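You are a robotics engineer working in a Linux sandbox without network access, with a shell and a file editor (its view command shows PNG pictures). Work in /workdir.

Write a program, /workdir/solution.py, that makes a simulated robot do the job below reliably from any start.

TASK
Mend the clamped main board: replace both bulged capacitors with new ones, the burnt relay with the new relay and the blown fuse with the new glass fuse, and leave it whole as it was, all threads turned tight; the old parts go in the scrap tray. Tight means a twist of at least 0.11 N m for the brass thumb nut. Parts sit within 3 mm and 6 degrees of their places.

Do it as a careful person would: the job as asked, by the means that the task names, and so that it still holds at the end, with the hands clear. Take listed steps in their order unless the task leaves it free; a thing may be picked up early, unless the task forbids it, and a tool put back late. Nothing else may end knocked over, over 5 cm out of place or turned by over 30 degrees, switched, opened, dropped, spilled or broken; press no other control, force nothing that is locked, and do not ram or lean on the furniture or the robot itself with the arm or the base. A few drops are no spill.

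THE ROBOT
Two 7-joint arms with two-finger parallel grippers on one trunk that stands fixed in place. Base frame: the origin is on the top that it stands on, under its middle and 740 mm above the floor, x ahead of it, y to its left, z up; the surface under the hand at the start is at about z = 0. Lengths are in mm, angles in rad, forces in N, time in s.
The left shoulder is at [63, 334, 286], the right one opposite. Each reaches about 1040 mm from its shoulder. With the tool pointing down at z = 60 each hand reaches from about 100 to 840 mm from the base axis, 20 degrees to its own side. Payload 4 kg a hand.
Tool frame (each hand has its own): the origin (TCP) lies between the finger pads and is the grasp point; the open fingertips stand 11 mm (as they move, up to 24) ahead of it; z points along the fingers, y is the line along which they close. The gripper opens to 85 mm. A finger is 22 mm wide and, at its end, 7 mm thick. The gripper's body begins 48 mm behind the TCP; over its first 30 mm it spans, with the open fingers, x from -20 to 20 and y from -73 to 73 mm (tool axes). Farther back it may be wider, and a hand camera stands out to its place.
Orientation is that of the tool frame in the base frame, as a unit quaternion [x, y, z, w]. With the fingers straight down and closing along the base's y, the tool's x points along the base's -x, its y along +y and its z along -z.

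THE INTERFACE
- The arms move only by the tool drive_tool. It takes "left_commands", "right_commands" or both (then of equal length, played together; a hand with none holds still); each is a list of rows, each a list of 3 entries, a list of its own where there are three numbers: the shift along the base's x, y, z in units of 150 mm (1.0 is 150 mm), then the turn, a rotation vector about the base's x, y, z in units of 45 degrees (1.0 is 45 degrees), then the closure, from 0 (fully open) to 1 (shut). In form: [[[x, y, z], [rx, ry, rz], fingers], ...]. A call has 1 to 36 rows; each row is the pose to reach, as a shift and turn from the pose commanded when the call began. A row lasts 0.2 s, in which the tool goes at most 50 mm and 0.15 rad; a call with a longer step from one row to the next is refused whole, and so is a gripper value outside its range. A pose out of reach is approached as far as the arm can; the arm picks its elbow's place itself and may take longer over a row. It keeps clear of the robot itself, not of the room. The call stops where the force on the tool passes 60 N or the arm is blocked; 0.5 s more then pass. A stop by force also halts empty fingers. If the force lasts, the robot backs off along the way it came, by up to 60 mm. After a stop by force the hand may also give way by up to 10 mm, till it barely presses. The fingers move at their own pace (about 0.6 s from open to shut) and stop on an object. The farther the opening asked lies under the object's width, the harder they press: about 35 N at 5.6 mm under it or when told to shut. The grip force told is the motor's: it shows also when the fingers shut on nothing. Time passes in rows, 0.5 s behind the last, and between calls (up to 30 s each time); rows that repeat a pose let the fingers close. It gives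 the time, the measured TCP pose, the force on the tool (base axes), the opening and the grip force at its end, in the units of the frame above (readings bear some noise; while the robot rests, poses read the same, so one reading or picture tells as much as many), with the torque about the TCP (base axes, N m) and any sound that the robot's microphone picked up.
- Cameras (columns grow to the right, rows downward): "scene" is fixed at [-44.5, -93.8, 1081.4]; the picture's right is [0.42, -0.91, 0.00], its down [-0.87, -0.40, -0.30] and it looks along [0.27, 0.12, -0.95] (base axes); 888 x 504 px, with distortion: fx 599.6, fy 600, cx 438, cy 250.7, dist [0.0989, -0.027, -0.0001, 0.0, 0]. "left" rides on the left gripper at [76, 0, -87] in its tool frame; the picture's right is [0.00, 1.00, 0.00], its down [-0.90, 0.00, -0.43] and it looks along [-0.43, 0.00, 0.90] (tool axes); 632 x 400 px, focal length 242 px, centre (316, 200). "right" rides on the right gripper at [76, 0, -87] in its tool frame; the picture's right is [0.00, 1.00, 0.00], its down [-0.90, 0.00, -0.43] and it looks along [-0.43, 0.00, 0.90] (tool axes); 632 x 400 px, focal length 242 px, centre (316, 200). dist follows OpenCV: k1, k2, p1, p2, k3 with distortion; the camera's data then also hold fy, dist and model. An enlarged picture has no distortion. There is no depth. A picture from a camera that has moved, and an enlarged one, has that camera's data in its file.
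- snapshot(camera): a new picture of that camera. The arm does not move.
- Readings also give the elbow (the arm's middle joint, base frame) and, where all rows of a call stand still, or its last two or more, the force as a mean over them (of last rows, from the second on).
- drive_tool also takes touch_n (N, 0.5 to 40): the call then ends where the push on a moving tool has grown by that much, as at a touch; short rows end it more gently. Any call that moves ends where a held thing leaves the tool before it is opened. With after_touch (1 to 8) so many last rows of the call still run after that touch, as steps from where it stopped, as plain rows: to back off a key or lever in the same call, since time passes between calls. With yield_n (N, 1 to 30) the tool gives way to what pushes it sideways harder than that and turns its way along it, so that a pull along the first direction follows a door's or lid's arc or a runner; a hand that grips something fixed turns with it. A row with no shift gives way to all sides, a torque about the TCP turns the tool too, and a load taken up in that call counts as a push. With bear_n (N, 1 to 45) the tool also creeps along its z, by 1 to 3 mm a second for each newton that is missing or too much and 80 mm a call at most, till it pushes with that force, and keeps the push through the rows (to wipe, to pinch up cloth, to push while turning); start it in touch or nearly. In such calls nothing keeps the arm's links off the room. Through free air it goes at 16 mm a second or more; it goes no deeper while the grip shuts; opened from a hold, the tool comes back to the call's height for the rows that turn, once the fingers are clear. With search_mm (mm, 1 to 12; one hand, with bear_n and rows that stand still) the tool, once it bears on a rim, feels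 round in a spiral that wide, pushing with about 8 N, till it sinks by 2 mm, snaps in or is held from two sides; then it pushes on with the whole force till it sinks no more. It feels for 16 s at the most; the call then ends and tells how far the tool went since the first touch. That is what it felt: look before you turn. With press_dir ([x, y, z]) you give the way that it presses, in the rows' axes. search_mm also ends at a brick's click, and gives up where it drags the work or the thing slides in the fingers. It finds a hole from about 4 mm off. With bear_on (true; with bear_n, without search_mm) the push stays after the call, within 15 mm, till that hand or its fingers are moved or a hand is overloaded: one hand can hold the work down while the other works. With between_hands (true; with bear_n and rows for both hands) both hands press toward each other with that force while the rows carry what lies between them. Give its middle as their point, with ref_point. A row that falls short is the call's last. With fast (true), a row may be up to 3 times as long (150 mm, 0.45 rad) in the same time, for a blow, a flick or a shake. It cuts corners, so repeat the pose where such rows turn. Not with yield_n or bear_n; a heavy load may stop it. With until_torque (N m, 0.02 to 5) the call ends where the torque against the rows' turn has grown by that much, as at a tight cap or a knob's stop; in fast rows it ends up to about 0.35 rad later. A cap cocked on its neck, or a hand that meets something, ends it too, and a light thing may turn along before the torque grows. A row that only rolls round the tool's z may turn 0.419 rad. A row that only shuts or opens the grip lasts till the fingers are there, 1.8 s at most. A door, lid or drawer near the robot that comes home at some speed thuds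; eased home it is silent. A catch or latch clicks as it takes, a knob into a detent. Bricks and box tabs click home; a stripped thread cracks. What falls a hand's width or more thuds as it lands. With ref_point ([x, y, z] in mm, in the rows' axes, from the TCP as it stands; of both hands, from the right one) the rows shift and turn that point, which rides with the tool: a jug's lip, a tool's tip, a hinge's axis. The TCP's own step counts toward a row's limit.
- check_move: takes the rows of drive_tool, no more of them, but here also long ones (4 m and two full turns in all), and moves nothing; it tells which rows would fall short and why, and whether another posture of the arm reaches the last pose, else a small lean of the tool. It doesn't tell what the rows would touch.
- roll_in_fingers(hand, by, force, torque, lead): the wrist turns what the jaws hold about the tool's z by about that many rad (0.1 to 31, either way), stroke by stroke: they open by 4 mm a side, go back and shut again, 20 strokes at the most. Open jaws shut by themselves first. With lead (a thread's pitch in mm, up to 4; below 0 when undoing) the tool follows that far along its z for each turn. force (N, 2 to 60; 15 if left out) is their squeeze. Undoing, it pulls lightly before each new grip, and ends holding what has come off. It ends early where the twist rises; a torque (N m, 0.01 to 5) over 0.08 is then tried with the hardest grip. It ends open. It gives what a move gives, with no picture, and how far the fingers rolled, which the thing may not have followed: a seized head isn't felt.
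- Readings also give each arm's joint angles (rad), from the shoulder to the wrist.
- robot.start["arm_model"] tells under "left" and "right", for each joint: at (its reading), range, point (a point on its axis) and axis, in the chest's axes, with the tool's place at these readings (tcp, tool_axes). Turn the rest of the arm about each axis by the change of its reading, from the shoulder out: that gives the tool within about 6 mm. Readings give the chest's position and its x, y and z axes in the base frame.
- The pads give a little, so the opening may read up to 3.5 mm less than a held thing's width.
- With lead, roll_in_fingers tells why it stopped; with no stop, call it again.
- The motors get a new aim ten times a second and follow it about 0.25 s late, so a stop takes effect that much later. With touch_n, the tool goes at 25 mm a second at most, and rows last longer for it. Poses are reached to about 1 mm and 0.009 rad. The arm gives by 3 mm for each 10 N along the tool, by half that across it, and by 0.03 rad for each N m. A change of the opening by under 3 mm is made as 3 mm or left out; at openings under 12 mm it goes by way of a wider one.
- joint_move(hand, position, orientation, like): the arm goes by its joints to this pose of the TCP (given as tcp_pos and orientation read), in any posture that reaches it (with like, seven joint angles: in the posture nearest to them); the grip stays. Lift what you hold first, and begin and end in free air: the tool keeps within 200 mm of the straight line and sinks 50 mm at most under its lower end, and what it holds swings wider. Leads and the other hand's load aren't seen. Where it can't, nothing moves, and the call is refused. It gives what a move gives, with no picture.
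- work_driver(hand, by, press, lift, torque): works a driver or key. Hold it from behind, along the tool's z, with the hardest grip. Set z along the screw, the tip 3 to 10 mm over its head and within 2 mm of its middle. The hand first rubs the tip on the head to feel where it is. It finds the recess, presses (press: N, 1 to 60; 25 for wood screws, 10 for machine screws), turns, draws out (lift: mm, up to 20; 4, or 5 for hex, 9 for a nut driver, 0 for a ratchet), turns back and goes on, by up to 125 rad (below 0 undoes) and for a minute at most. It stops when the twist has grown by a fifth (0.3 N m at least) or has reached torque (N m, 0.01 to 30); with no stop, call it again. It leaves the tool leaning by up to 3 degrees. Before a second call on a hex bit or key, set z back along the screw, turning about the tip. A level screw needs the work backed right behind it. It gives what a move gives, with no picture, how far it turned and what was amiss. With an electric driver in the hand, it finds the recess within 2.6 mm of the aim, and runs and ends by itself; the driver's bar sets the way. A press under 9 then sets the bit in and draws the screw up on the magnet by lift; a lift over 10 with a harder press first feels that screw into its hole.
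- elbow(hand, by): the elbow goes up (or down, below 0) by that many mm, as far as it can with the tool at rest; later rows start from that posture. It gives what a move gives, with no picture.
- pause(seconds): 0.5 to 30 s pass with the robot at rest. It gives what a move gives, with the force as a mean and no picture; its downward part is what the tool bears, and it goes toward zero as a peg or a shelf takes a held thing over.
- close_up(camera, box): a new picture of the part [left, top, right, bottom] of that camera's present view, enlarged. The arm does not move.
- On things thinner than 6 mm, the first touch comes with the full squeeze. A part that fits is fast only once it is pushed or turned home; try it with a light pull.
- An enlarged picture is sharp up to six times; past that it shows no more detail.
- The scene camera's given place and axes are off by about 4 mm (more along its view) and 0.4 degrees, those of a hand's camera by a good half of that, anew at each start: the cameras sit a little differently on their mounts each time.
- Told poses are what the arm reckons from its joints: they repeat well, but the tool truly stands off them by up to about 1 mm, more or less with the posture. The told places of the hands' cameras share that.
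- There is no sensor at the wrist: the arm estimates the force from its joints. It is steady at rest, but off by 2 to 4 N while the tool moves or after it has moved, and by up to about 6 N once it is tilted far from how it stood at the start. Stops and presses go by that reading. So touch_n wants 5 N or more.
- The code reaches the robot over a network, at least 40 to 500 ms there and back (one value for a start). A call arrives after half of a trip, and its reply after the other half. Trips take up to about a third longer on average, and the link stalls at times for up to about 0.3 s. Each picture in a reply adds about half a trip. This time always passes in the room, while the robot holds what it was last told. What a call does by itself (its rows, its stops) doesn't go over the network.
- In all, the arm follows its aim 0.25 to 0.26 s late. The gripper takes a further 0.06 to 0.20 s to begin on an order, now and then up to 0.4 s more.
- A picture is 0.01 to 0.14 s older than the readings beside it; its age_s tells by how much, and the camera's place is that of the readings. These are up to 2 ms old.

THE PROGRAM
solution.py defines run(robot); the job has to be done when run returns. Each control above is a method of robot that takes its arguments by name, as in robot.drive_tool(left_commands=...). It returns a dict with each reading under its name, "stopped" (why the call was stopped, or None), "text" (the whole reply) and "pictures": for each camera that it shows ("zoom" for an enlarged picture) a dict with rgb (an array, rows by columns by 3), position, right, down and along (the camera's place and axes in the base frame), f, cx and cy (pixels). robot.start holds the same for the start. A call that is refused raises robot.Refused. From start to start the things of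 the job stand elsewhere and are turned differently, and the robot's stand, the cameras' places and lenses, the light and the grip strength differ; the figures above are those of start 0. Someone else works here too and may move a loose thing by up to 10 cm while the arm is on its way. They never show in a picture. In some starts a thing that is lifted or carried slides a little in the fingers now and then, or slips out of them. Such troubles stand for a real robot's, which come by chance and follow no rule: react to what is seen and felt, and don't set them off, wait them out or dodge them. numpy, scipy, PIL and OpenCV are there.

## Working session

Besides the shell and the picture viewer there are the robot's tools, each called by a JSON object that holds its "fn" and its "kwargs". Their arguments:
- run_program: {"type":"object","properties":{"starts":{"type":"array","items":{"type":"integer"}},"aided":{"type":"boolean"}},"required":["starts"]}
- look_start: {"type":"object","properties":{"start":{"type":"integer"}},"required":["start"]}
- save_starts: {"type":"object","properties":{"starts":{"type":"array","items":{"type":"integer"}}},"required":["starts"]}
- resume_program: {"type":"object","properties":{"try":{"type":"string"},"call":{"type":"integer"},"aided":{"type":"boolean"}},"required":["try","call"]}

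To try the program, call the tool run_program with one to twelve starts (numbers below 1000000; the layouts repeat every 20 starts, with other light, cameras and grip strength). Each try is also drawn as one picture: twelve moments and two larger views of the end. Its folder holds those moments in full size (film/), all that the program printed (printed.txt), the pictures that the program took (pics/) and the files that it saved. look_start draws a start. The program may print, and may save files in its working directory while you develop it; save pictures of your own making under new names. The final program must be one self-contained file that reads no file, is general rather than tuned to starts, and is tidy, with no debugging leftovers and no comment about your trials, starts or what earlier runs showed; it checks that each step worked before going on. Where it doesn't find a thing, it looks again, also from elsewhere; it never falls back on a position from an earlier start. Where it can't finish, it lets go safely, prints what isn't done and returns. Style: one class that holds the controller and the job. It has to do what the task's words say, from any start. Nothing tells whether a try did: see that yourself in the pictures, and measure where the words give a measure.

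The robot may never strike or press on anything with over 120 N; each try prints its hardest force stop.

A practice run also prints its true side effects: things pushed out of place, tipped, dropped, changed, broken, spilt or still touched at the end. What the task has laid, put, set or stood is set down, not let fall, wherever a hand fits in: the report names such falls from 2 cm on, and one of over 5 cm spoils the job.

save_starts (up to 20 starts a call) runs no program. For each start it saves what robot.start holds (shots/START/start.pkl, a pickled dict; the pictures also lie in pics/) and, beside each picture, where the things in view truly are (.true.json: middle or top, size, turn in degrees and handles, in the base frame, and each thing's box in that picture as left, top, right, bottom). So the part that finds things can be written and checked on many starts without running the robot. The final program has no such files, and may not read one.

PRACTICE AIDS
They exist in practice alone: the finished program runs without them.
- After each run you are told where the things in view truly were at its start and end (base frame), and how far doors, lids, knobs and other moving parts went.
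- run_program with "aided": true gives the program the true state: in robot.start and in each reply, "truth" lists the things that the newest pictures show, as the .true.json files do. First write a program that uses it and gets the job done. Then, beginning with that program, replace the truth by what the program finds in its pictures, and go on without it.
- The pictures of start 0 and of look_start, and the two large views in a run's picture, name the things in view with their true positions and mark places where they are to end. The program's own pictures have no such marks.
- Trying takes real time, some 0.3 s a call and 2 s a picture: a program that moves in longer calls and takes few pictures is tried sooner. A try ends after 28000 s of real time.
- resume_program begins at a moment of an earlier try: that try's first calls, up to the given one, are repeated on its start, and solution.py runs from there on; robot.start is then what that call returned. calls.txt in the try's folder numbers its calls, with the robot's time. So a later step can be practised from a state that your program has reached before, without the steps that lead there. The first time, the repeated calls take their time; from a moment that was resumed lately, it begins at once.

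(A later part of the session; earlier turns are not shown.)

```bash
cd /workdir && wc -l src/*.py && cat src/p0_head.py src/p1_motion.py
```

```text
   361 src/p0_head.py
   452 src/p1_motion.py
   425 src/p2_vision.py
   281 src/p2x_finding.py
   404 src/p3_handling.py
   399 src/p4_job.py
  2322 total
"""Mend the clamped main board with two arms and their hand cameras.

Lengths are in mm, forces in N. A pose is a 4 x 4 matrix in the base frame.
The board's frame lies on the bench under the middle of the shield cover, with y along the cover.
A part's frame lies in the middle of its underside, with z up and its stripe or triangle toward -x.
"""
from functools import partial
from itertools import islice, product

import cv2
import numpy as np
from scipy.optimize import least_squares
from scipy.spatial import ConvexHull
from scipy.spatial.transform import Rotation

LEFT, RIGHT = "left", "right"
OTHER = {LEFT: RIGHT, RIGHT: LEFT}
ACROSS, UP = np.eye(3)[1:]  # in a tool's frame the fingers close along the first
DOWN = np.diag([-1.0, 1.0, -1.0, 1.0])
RESTING = (0.1, 0.0, 1.55, 0.0, 1.49)  # joints 2 to 6 of an arm that waits
FAR = 40.0  # gaps wider than this all count the same

# The board's drawing, in the board's frame.
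BOARD_TOP = 35.5
COVER_TOP = 83.3
STUD_TOP = 90.0
STUDS = (89.0, -89.0)
CAPACITOR_SOCKETS = (54.0, 18.0, -18.0)
RELAY_SOCKET = -54.0
FUSE_SEAT = (-49.0, 0.0, 46.0)
SPARE_FUSE = (-84.0, 0.0, 31.0)  # in the foam's frame
FUSE_RINGS = (0.1, 6.35, 25.65, 31.9)  # where its caps begin and end
THREAD_PITCH = 0.8
THREAD_LENGTH = 25.0  # rad: a nut needs more than this to come off its stud, or to get down to the cover
TIGHT = 0.2  # N m
COLLAR = (6.75, 4.0)  # radius and height of the nut's foot
COVER_LIFT, COVER_SLIDE = 13.0, 210.0  # the cover's ends are open, so just over the studs it can slide off

# Half extents along x and y, corner radius and height of each part's body.
BODIES = {
    "capacitor": (11.0, 11.0, 11.0, 40.0),
    "relay": (14.0, 7.0, 0.0, 26.0),
    "fuse": (3.15, 3.15, 3.15, 32.0),
    "nut": (9.2, 9.2, 9.2, 14.0),
    "cover": (26.0, 102.0, 0.0, 47.5),
    "tray": (75.0, 60.0, 12.0, 28.0),
    "foam": (108.5, 26.5, 0.0, 20.0),
}
PINS = {"capacitor": ((-5, 0), (5, 0)), "relay": ((-8, -4), (-8, 4), (8, 0))}
HOLES = {"capacitor": (3.0, 3.0), "relay": (4.6, 2.4)}
PIN_LENGTH = 6.0
DISC = (9.0, 40.3)  # radius and height of the metal top of a capacitor
FOOT_GRIP = {"capacitor": 14.0, "relay": 10.0}  # how much of a body the fingers cover from below
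TOP_GRIP = {"capacitor": 20.0, "relay": 13.0, "nut": 11.5, "cover": 20.0}  # and from above
SLIDES = (0, 7, -7, 10, -10, 13, -13, 16, -16)  # how far off its middle a loose part may be gripped
NUTS = ("left nut", "right nut")
REPLACEMENTS = {"first bulged capacitor": "first new capacitor", "second bulged capacitor": "second new capacitor",
                "burnt relay": "new relay", "blown fuse": "new fuse"}
HOVER = 55.0
SEEN, GLIMPSED = 0.26, 0.15  # the share of its edges that a thing has to show in the open, and between the fingers
OFFSETS = np.array([(0, 0, 0), (0, 0, 0), (0, 1, 0), (0, -1, 0), (1, 0, 0), (-1, 0, 0), (1, 1, 0), (-1, -1, 0), (1, -1, 0),
                    (-1, 1, 0)], float)  # tried in turn where a part misses its place
DOT_PITCH = np.array([6.667, 6.643])  # of the 6 x 21 dots on the cover

# Each colour's hue among log(red / green) and log(blue / green), the hue's spread, the saturations where the colour
# begins and is full, and the share of these that glare takes away.
COLOURS = {"board": (-43, 0, 0.08, 0.25, 0), "foam": (17, 0, 0.1, 0.2, 0), "tray": (-1, 0, 0.35, 0.6, 0.3),
           "capacitor": (110, 0, 0.16, 0.34, 0), "relay": (-75, 8, 0.2, 0.45, 0.55), "nut": (-76, 3, 0.12, 0.34, 0.3)}

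# The board seen from above: colour, height, then x from, x to, y from, y to and weight of each patch.
BOARD_PATTERN = [
    ("board", 36, [(-85, 168, -132, 132, -1), (-65, 148, -112, 112, 1), (-30, 30, -104, 104, 0)]),
    ("board", 83, [(-45, 45, -100, 100, 1), (-26, 26, -100, 100, -2)]),
    ("nut", 95, [(-8, 8, 81, 97, 10), (-8, 8, -97, -81, 10)]),
]

LEAFLET = (210.0, 298.0, 27.0)  # half its width, the length of its face and how far that leans back
LAMP = (90, 310, -610, -490, 765, 1200)
PLATE = (-64, 145, -136, 117, 27, 36)  # the board itself stands out over its clamp

# What stands fixed round the board: x from, x to, y from, y to, height.
FIXTURES = {
    "board": [(-20, 100, -136, 117, 36), (-20, 100, -144, -135, 40), (-20, 100, 116, 125, 40),
              (-20, 100, -162, 143, 7), (-11, -3, -156, 137, 10), (81, 89, -156, 137, 10), (-59, -48, -122, -90, 47),
              (36, 143, -130, 105, 40), (52, 143, -130, 105, 54)],
    "tall parts": [(68, 142, -122, 97, 98)],
    "clips": [(-56, -42, -18, -10, 50), (-56, -42, 10, 18, 50)],
    "walls": [(435, 900, -900, 1500, 2000), (-900, 900, -900, -610, 2000)],
    "next bench": [(-100, 435, 395, 700, 90), (225, 435, 375, 900, 275), (-300, 435, 640, 1500, 330)],
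}


def pose(place=(0, 0, 0), axes=np.eye(3)):
    frame = np.eye(4)
    frame[:3, :3], frame[:3, 3] = axes, place
    return frame


def shift(x=0.0, y=0.0, z=0.0):
    return pose((x, y, z))


def turn(axis, degrees):
    frame = np.eye(4)
    i, j = {"x": (1, 2), "y": (2, 0), "z": (0, 1)}[axis]
    cos, sin = np.cos(np.radians(degrees)), np.sin(np.radians(degrees))
    frame[i, i], frame[i, j], frame[j, i], frame[j, j] = cos, -sin, sin, cos
    return frame


def twist(six):
    """The pose (or stack of poses) that is shifted by three numbers and turned by three more."""
    six = np.asarray(six, float)
    frames = np.tile(np.eye(4), six.shape[:-1] + (1, 1))
    frames[..., :3, :3], frames[..., :3, 3] = Rotation.from_rotvec(six[..., 3:]).as_matrix(), six[..., :3]
    return frames


def inverse(frame):
    return np.linalg.inv(frame)


def carry(frame, points):
    """Points of a frame (or of a stack of frames) in the frame's parent."""
    return np.asarray(points, float) @ np.swapaxes(frame[..., :3, :3], -1, -2) + (
        frame[:3, 3] if frame.ndim == 2 else frame[..., None, :3, 3])


def difference(start, goal):
    """The shift and the rotation vector that lead from one pose (or stack of poses) to another."""
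    rotation = goal[..., :3, :3] @ np.swapaxes(start[..., :3, :3], -1, -2)
    return goal[..., :3, 3] - start[..., :3, 3], Rotation.from_matrix(rotation).as_rotvec()


def norm(vectors):
    return np.linalg.norm(vectors, axis=-1)


def unit(vectors):
    return vectors / np.maximum(norm(vectors), 1e-9)[..., None]


def solid(frame, x0, x1, y0, y1, z0, z1, radius=0.0):
    """A box in a frame, its upright edges rounded by the radius."""
    half = np.array([(x1 - x0) / 2 - radius, (y1 - y0) / 2 - radius, (z1 - z0) / 2])
    return frame @ shift((x0 + x1) / 2, (y0 + y1) / 2, (z0 + z1) / 2), half, radius


def raised(tool, height):
    """A tool's pose drawn back as nearly upward as it can be without sweeping a finger sideways."""
    return shift(*height * unit(UP - tool[2, 1] * tool[:3, 1])) @ tool


def fingertip(width):
    """How far the fingertips stand ahead of the TCP at this opening."""
    return 23.7 - 0.9 * (57.2 - np.sqrt(57.2 ** 2 - (width / 2 - 4.7) ** 2))


def sample(image, pixels):
    """An image's values at a grid of pixels; zero outside."""
    pixels = np.clip(pixels, -9, 9000).astype(np.float32)
    return cv2.remap(image, pixels[..., 0], pixels[..., 1], cv2.INTER_LINEAR)


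def blur(image, radius):
    return cv2.GaussianBlur(image, (0, 0), radius)


def lattice(xs, ys, z=0.0):
    return np.stack(np.broadcast_arrays(np.asarray(xs, float)[:, None], ys, z), axis=-1)


def heading_of(frame):
    return np.degrees(np.arctan2(frame[1, 0], frame[0, 0]))


def kind_of(name):
    return name.split()[-1]


def has_colour(name):
    return kind_of(name) in COLOURS and name != "burnt relay"


def middle_of(name, frame):
    return carry(frame, (0, 0, BODIES[kind_of(name)][3] / 2))


def corners_of(name, frame, spare=0.0):
    half_x, half_y, _, height = BODIES[kind_of(name)]
    return carry(frame, rings(half_x + spare, half_y + spare, 0, -spare, height + spare))


def extent(name, frame, direction, pins=True):
    """Where a part begins and ends along a direction."""
    middle, half = direction @ middle_of(name, frame), width_of(name, frame, direction) / 2
    tips = [direction @ carry(frame, (x, y, -PIN_LENGTH)) for x, y in PINS.get(kind_of(name), ()) if pins]
    return np.array([min([middle - half, *tips]), max([middle + half, *tips])])


def lowest(name, frame, pins=True):
    return extent(name, frame, UP, pins)[0]


def width_of(name, frame, direction):
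    """How wide a part's body is along a direction."""
    half_x, half_y, radius, height = BODIES[kind_of(name)]
    x, y, z = np.abs(direction @ frame[:3, :3])
    return 2 * ((half_x - radius) * x + (half_y - radius) * y + radius * np.hypot(x, y)) + height * z


def squared(name, frame, direction):
    """A part turned about its middle by the least that lays a face, or its round side, square to a direction."""
    half_x, _, radius, _ = BODIES[kind_of(name)]
    local = direction @ frame[:3, :3]
    if radius == half_x and abs(local[2]) < 0.75:
        normal = unit(local * (1, 1, 0))
    else:
        normal = np.sign(local) * (np.abs(local) == np.abs(local).max())
    rotation = Rotation.align_vectors([direction], [frame[:3, :3] @ normal])[0].as_matrix()
    middle = middle_of(name, frame)
    return pose(middle, rotation) @ shift(*-middle) @ frame


def rings(half_x, half_y, radius, *heights):
    """The corners of a rounded rectangle at some heights."""
    angles = np.radians(np.arange(5, 360, 10))
    around = np.c_[np.cos(angles), np.sin(angles)]
    ring = np.unique(np.sign(around) * (half_x - radius, half_y - radius) + radius * around, axis=0)
    return np.array([(*corner, z) for z in heights for corner in ring])


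def hull_edges(corners, tinted=1):
    """The edges of a convex piece: both ends, the normals to the left and right, and how each edge shows."""
    hull, edges = ConvexHull(corners), []
    for face, (vertices, neighbours) in enumerate(zip(hull.simplices, hull.neighbors)):
        for opposite, neighbour in enumerate(neighbours):
            left, right = hull.equations[[face, neighbour], :3]
            ends = corners[np.delete(vertices, opposite)]
            if neighbour > face and left @ right < 0.9999:
                start, end = ends if np.cross(left, right) @ (ends[1] - ends[0]) > 0 else ends[::-1]
                edges.append((*start, *end, *left, *right, 0.5 * (left @ right < 0.8), tinted, 0))
    return edges


def mark_edges(loops, surface, tinted=1):
    """The same for marks on a surface. Their outlines run with the thing's colour on the left."""
    edges = []
    for loop in loops:
        points, normals = surface(*np.transpose(loop).astype(float))
        edges += [(*start, *end, *normal, *normal, 1, 0, tinted)
                  for start, end, normal in zip(points, np.roll(points, -1, axis=0), normals)]
    return edges


def end_face(height, facing=1):
    return lambda x, y: (np.c_[x, facing * y, 0 * x + height], np.outer(1 + 0 * x, facing * UP))


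def sleeve(radius):
    """A cylinder's side, by height and by arc from its -x side."""
    def surface(z, arc):
        normals = np.c_[-np.cos(arc / radius), np.sin(arc / radius), 0 * z]
        return radius * normals + np.outer(z, UP), normals
    return surface


def oblong(x0, x1, y0, y1, pieces=1):
    return np.r_[np.linspace((x0, y0), (x0, y1), pieces + 1), np.linspace((x1, y1), (x1, y0), pieces + 1)]


def circle(radius, step=15):
    angles = np.radians(np.arange(0, 360, step))
    return radius * np.c_[np.cos(angles), -np.sin(angles)]


def patches(surface, us, vs, white):
    """Points of a surface, their normals and how much white print each has."""
    u, v, _ = lattice(us, vs).reshape(-1, 3).T
    return np.c_[(*surface(u, v), white(u, v))]


def wireframe(step, body, *details):
    """A thing's edges cut into short bits (middle, stride, and on as for an edge): the plain body's, then all."""
    bits = []
    for edges in (body, body + sum(details, [])):
        edges = np.array(edges)
        counts = np.ceil(norm(edges[:, 3:6] - edges[:, :3]) / step).astype(int)
        shares = np.concatenate([np.arange(count) + 0.5 for count in counts])[:, None]
        edges[:, 3:6] = (edges[:, 3:6] - edges[:, :3]) / counts[:, None]
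        edges = np.repeat(edges, counts, axis=0)
        edges[:, :3] += shares * edges[:, 3:6]
        bits.append(edges.astype(np.float32))
    return bits


WIREFRAMES = {
    "capacitor": wireframe(
        2, hull_edges(np.vstack([rings(11, 11, 11, 0.6, 39.4), rings(10.4, 10.4, 10.4, 0, 40)])),
        *(hull_edges(rings(0.6, 0.6, 0.6, -5.7, -0.2)[::5] + (x, y, 0), 0) for x, y in PINS["capacitor"]),
        mark_edges([circle(DISC[0])], end_face(DISC[1])),
        mark_edges([oblong(-7, 7, -0.25, 0.25), oblong(-0.25, 0.25, -7, 7)], end_face(DISC[1]), 0),
        mark_edges([oblong(0.8, 39.2, -6.3, 6.3, 5)], sleeve(11))),
    "relay": wireframe(
        2, hull_edges(rings(13.8, 6.8, 0, 0.2, 25.8)),
        *(hull_edges(rings(1.6, 0.5, 0, -5.4, -0.2) + (x, y, 0), 0) for x, y in PINS["relay"]),
        mark_edges([[(-11, 0), (-4.8, 4.1), (-4.8, -4.1)]], end_face(26))),
    "nut": wireframe(
        2, hull_edges(rings(9.25, 9.25, 9.25, COLLAR[1], 14)) + hull_edges(rings(*[COLLAR[0]] * 3, 0, 3.8), 0),
        mark_edges([circle(2.8, 30)], end_face(14), 0), mark_edges([circle(2.8, 30)], end_face(0, -1), 0)),
    "fuse": wireframe(2, hull_edges(rings(3, 3, 3, 0, 32), 0)),
    "tray": wireframe(6, hull_edges(rings(75, 60, 12, 0, 28))),
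    "foam": wireframe(6, hull_edges(rings(108.5, 26.5, 0, 0, 20))),
}
SLEEVE = patches(sleeve(11), np.arange(7, 34, 3), np.arange(-34, 35), lambda _, arc: np.interp(
    np.abs(arc), (0, 2, 5.5, 7, 15.5, 17, 19.4, 21), (0.6, 1, 1, 0, 0, 0.45, 0.45, 0)))  # the stripe and the rating

# The ways that each plain body can rest, and the turns about its middle that change little but its details.
RESTS = {"capacitor": (0, 90), "relay": (0, 90), "nut": (0, 90, 180), "fuse": (90,), "tray": (0,), "foam": (0,)}
LIKENESSES = {
    "capacitor": [turn("x", tilt) @ turn("z", roll) for tilt in (0, 180) for roll in range(0, 360, 3)],
    "relay": [turn("y", tilt) @ turn("z", roll) for tilt in range(0, 360, 90) for roll in (0, 180)],
    "nut": [np.eye(4), shift(z=COLLAR[1]) @ turn("x", 180)],
}


class NoWay(RuntimeError):
    """No collision-free way was found, and nothing has been touched."""


class Mender:
    def __init__(self, robot):
        self.robot = robot
        self.now = dict(robot.start)
        self.random = np.random.default_rng(0)
        self.arms = {hand: self.read_arm(hand) for hand in OTHER}
        self.aim = {hand: self.tool(hand) for hand in OTHER}
        self.closure = {hand: 0.0 for hand in OTHER}
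        self.held = {hand: None for hand in OTHER}  # name, and pose in the tool's frame
        self.grip_width = {hand: 0.0 for hand in OTHER}
        self.mount = {hand: inverse(self.tool(hand)) @ self.told_camera(robot.start["pictures"][hand])
< truncated lines 350-548 >
...         if len(which):
                x, y, z = (np.abs((centres[which] - frame[:3, 3]) @ frame[:3, :3]) - half).T
                flat = np.hypot(np.maximum(x, 0), np.maximum(y, 0)) + np.minimum(np.maximum(x, y), 0) - radius
                gap = np.hypot(np.maximum(flat, 0), np.maximum(z, 0)) + np.minimum(np.maximum(flat, z), 0)
                gaps[which] = np.minimum(gaps[which], gap - radii[which])
        for group in [] if others is None else np.array_split(others, 1 + len(others) // 14):
            first, last = (group[:, :3] - group[:, 3:]).min(axis=0), (group[:, :3] + group[:, 3:]).max(axis=0)
            which = near((first + last) / 2, (last - first) / 2)
            if len(which):
                gap = (norm(centres[which, None] - group[:, :3]) - group[:, 3]).min(axis=1)
                gaps[which] = np.minimum(gaps[which], gap - radii[which])
        return gaps.reshape(balls.shape[:-1])

    def arm_gaps(self, hand, joints, shape, others):
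        """The gap of the arm's links to everything, the hand included, for a stack of postures."""
        tools, points, _ = self.forward(hand, joints)
        links = self.arm_shape(points)
        outer = self.placed(shape[shape[:, 3] > 8.5], tools)
        inner = norm(outer[:, :, None, :3] - links[:, None, :8, :3]) - outer[:, :, None, 3] - links[:, None, :8, 3]
        return np.minimum(self.gaps(links[:, 5:], others=others).min(axis=1), inner.min(axis=(1, 2))), tools

    # ---------------------------------------------------------------- planning

    def rank(self, hand, options, width, skip, others, slack):
        """Of options (cost, poses): those in reach that leave the hand room, best first; all costs; all tracks."""
        if not options:
            return np.zeros(0, int), None, None
        shape = self.hand_shape(self.opening(hand) if width is None else width)
        tracks = self.fill_in(np.array([poses for _, poses in options]))
        room = self.gaps(self.placed(shape, tracks), skip, others)
        costs = np.array([cost for cost, _ in options], float)
        costs += 0.15 * np.maximum(0, 10 - room[:, :, shape[:, 3] > 6].min(axis=(1, 2)))
        room = room.min(axis=(1, 2))
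        costs += np.maximum(0, 2.2 - room)
        if self.held[hand]:
            load = self.placed(self.load_shape(hand), tracks[:, 0])
            room = np.minimum(room, self.gaps(load, skip, others).min(axis=1))
        spans = norm(carry(tracks, [(0, 0, -309)])[:, :, 0] - self.arms[hand]["points"][1])
        usable = np.flatnonzero((room >= slack) & (spans.max(axis=1) < 730) & (spans.min(axis=1) > 250))
        return usable[np.argsort(costs[usable], kind="stable")], costs, tracks

    @staticmethod
    def strain(ease, gap):
        return 0.06 * np.maximum(0, 30 - gap) + 8 * np.maximum(0, 0.3 - ease)

    def postures(self, hand, options, width=None, skip=(), others=None, slack=0.5, batches=8):
        """For options (cost, poses), yields the index, first posture and whole cost of those that work, best first."""
        shape = self.hand_shape(self.opening(hand) if width is None else width)
        others = self.body(OTHER[hand]) if others is None else others
        usable, costs, tracks = self.rank(hand, options, width, skip, others, slack)
        low, high = self.arms[hand]["range"].T
        for first in range(0, min(len(usable), 10 * batches), 10):
            which = np.repeat(usable[first:first + 10], 24)
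            seeds = self.random.uniform(low, high, (len(which), 7))
            seeds[:, 1] = np.abs(seeds[:, 1]) / 2
            seeds[::3] = self.joints(hand) + self.random.normal(0, 0.5, (len(seeds[::3]), 7))
            seeds[::24] = self.joints(hand)
            joints, ease = self.converge(hand, seeds, tracks[which, 0], 40, inset=0.08)
            which, joints = which[ease > 0.08], joints[ease > 0.08]
            if not len(which):
                continue
            passed, ease = self.follow(hand, joints, tracks[which])
            gap = self.arm_gaps(hand, passed.reshape(-1, 7), shape, others)[0].reshape(len(which), -1).min(axis=1)
            travel = np.abs(joints - self.joints(hand)) * [1.5, 1.5, 1.2, 1.2, 0.8, 0.8, 0.4]
            wound = (passed[:, [0, -1]] ** 2 @ [0.05, 0.1, 0.15, 0, 0.15, 0, 0.12]).mean(axis=1)
            total = costs[which] + 0.3 * norm(travel) + wound + self.strain(ease, gap)
            for i in [i for i in np.argsort(total) if ease[i] > 0.08 and gap[i] > 0][:6]:
                yield which[i], passed[i, 0], total[i]

    def route(self, hand, goal):
        """Postures that lead from the present one to the goal without touching anything, or None."""
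        start, others = self.joints(hand), self.body(OTHER[hand])
        shape = np.vstack([self.hand_shape(self.opening(hand)), self.load_shape(hand)])
        ends = np.array([start, goal])

        def room(joints):
            gap, tools = self.arm_gaps(hand, joints, shape, others)
            return np.minimum(gap, self.gaps(self.placed(shape, tools), others=others).min(axis=1))

        spare = room(ends) - 1

        def free(a, b):
            stride = np.abs(b - a) @ [700, 700, 500, 500, 300, 300, 110]
            joints = np.linspace(a, b, int(stride / 24) + 3)
            wanted = np.minimum(14, (spare + 25 * norm(joints[:, None] - ends)).min(axis=1))
            return all((room(joints[part]) >= wanted[part]).all() for part in (slice(2, None, 5), slice(None)))

        if free(start, goal):
            return [goal]
        tools = self.forward(hand, ends)[0]
        for rise in (40, 90, 160, 260):
            higher = tools.copy()
            higher[:, 2, 3] = np.maximum(tools[:, 2, 3], tools[:, 2, 3].min() + rise)
            path = [start, *self.converge(hand, ends, higher, 15, inset=0.05)[0], goal]
            if all(free(a, b) for a, b in zip(path, path[1:])):
                return self.shortened(path, free)
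        path = self.grow_trees(hand, start, goal, free)
        return path and self.shortened(path, free)

    def grow_trees(self, hand, start, goal, free):
        """Grows random trees of postures from both ends till they meet."""
        low, high = self.arms[hand]["range"].T
        trees = ([[start]], [[goal]])

        def nearest(tree, joints):
            return tree[np.argmin([norm(branch[-1] - joints) for branch in tree])]

        for attempt in range(500):
            side = attempt % 2
            centre = start + (goal - start) * self.random.uniform()
            wish = np.clip(centre + self.random.normal(0, 0.3 + attempt / 400, 7), low + 0.2, high - 0.2)
            branch = nearest(trees[side], wish)
            tip = branch[-1] + (wish - branch[-1]) * min(1, self.random.uniform(0.2, 1) / norm(wish - branch[-1]))
            if free(branch[-1], tip):
                trees[side].append(branch + [tip])
                facing = nearest(trees[1 - side], tip)
                if free(tip, facing[-1]):
                    path = branch + [tip] + facing[::-1]
                    return path[::-1] if side else path
        return None

    @staticmethod
    def shortened(path, free):
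        kept, at = [], 0
        while at < len(path) - 1:
            at = next(to for to in range(len(path) - 1, at, -1) if to == at + 1 or free(path[at], path[to]))
            kept.append(path[at])
        return kept

    # ---------------------------------------------------------------- moving

    def swing(self, hand, goal, splits=2):
        """Goes straight in joint space, in pieces short enough for the tool to keep near a line."""
        start = self.joints(hand)
        tools = self.forward(hand, np.linspace(start, goal, 13))[0]
        places = tools[:, :3, 3]
        bulge = norm(places - np.linspace(places[0], places[-1], 13)).max()
        if bulge > 110 or places[:, 2].min() < min(places[0, 2], places[-1, 2]) - 30:
            return self.swing(hand, (start + goal) / 2, splits) and self.swing(hand, goal, splits)
        try:
            self.call("joint_move", hand=hand, position=places[-1].tolist(), like=goal.tolist(),
                      orientation=Rotation.from_matrix(tools[-1, :3, :3]).as_quat().tolist())
        except self.robot.Refused:
            if np.abs(goal - start).max() < 0.3:
                self.glide(hand, tools[-1])
                return True
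            return splits > 0 and self.swing(hand, (start + goal) / 2, splits - 1) and self.swing(hand, goal, splits - 1)
        self.aim[hand] = self.tool(hand) if self.now["stopped"] else tools[-1]
        self.check_hold(hand)
        if self.now["stopped"]:
            raise RuntimeError(f"the {hand} arm was held up: {self.now['stopped']}")
        return np.abs(self.joints(hand) - goal).max() < 0.25

    def travel(self, hand, goal):
        """Takes the arm to a posture along a free route; tells whether it got there."""
        for _ in range(2):
            if np.abs(goal - self.joints(hand)).max() < 0.004:
                return True
            path = self.route(hand, goal)
            if not path:
                break
            if all(self.swing(hand, joints) for joints in path):
                return True
        return False

    def convey(self, hand, options, width, skip, slack):
        """Carries a part to one of the options along straight lines, as low as is clear; returns its poses or None."""
        others, here = self.body(OTHER[hand]), self.aim[hand]
        shape = np.vstack([self.hand_shape(self.opening(hand)), self.load_shape(hand)])
        ranked = self.rank(hand, options, width, skip, others, slack)[0][:40]
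        spare = self.gaps(self.placed(shape, here), others=others).min() - 1
        found = []
        for rise in (0, 15, 35, 60, 100, 150):
            if not len(ranked) or len(found) > 3:
                break
            firsts = np.array([options[index][1][0] for index in ranked])
            ways = np.stack([np.broadcast_to(here, firsts.shape)] * 2 + [firsts] * 2, axis=1)
            ways[:, 1:3, 2, 3] += rise
            ways[:, 1, 2, 3] = np.maximum(ways[:, 1, 2, 3], ways[:, 2, 2, 3])
            if rise > 15:
                ways[:, 2, 2, 3] = np.maximum(ways[:, 2, 2, 3], ways[:, 1, 2, 3] - rise)
            tracks = self.fill_in(ways)
            room = self.gaps(self.placed(shape, tracks), others=others).min(axis=2)
            places = tracks[:, :, :3, 3]
            wanted = np.minimum(spare + 0.1 * norm(places - places[:, :1]),
                                room[:, -1:] - 1 + 0.1 * norm(places - places[:, -1:]))
            clear = np.flatnonzero((room >= np.minimum(wanted, 9)).all(axis=1))
            if not len(clear):
                continue
            ends = self.fill_in(np.array([options[index][1] for index in ranked[clear]]))
            passed, ease = self.follow(hand, np.tile(self.joints(hand), (len(clear), 1)),
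                                       np.concatenate([tracks[clear], ends], axis=1))
            gap = self.arm_gaps(hand, passed.reshape(-1, 7), shape, others)[0].reshape(len(clear), -1).min(axis=1)
            detours = rise / 40 + norm(difference(here, firsts)[1]) / 3
            found += [(options[ranked[i]][0] + detours[i] + self.strain(ease[k], gap[k]), ranked[i], ways[i])
                      for k, i in enumerate(clear) if ease[k] > 0.12 and gap[k] > 0]
        if not found:
            return None
        _, index, way = min(found, key=lambda each: each[0])
        for step in way[1:]:
            if self.apart(self.aim[hand], step) > 0.5:
                self.glide(hand, step)
        return options[index][1]

    def approach(self, hand, options, width=None, skip=(), slack=0.5):
        """Goes to the first pose of the best option whose poses can all be driven; returns that option's poses."""
        poses = self.convey(hand, options, width, skip, slack) if self.held[hand] else None
        if poses:
            return poses
        for tried, (index, joints, _) in enumerate(self.postures(hand, options, width, skip, slack=slack)):
            if self.travel(hand, joints):
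                return options[index][1]
            if tried >= 5:
                break
        raise NoWay(f"the {hand} hand has no free way")

    def play(self, hand, way, rotation, count, dwell=0, pivot=np.zeros(3), sway=0.0, **options):
        """Shifts the tool and turns it about a point (given from the TCP) evenly over so many rows, then dwells.

        Sway is a further shift for each row.
        """
        shares = np.minimum(np.arange(1, count + dwell + 1) / count, 1)[:, None]
        turns = Rotation.from_rotvec(rotation * shares)
        shifts = way * shares + pivot - turns.as_matrix() @ pivot + sway
        rows = [[(step / 150).tolist(), (rotation * share / (np.pi / 4)).tolist(), self.closure[hand]]
                for step, share in zip(shifts, shares)]
        self.call("drive_tool", **{hand + "_commands": rows}, **options)
        aim = self.aim[hand]
        self.aim[hand] = pose(aim[:3, 3] + shifts[-1], turns[-1].as_matrix() @ aim[:3, :3])
        if self.now["stopped"]:
            self.aim[hand] = self.tool(hand)
        self.check_hold(hand)

    def drive(self, hand, goal, pace=25.0, dwell=0, **options):
        """Goes straight to a pose, by at most pace mm a row."""
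        way, rotation = difference(self.aim[hand], goal)
        count = int(np.clip(np.ceil(max(norm(way) / pace, norm(rotation) / 0.12)), 1, 36 - dwell))
        self.play(hand, way, rotation, count, dwell, **options)

    def glide(self, hand, goal, pace=25.0):
        """Goes straight through free air and makes sure that the tool got there."""
        for _ in range(2):
            self.drive(hand, goal, pace)
            way, rotation = difference(self.tool(hand), goal)
            if self.now["stopped"]:
                break
            if norm(way) < 2.5 and norm(rotation) < 0.04:
                return
            self.aim[hand] = self.tool(hand)
        raise RuntimeError(f"the {hand} hand was held up: {self.now['stopped']}")

    def move_by(self, hand, x=0.0, y=0.0, z=0.0, pace=25.0, dwell=0, **options):
        self.drive(hand, shift(x, y, z) @ self.aim[hand], pace, dwell, **options)

    def set_fingers(self, hand, width):
        self.closure[hand] = float(np.clip(1 - width / 85, 0, 1))
        self.play(hand, np.zeros(3), np.zeros(3), 1)

    def check_hold(self, hand):
        if self.held[hand] and self.opening(hand) < self.grip_width[hand] - 3:
            name = self.let_go(hand)
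            self.astray.add(name)
            raise RuntimeError(f"the {name} slipped out of the {hand} hand")

    def let_go(self, hand):
        """Notes that the hand no longer has its part."""
        (name, grip), self.held[hand] = self.held[hand], None
        self.things[name] = self.tool(hand) @ grip
        return name

    @staticmethod
    def apart(first, second):
        way, rotation = difference(first, second)
        return norm(way) + 30 * norm(rotation)
```

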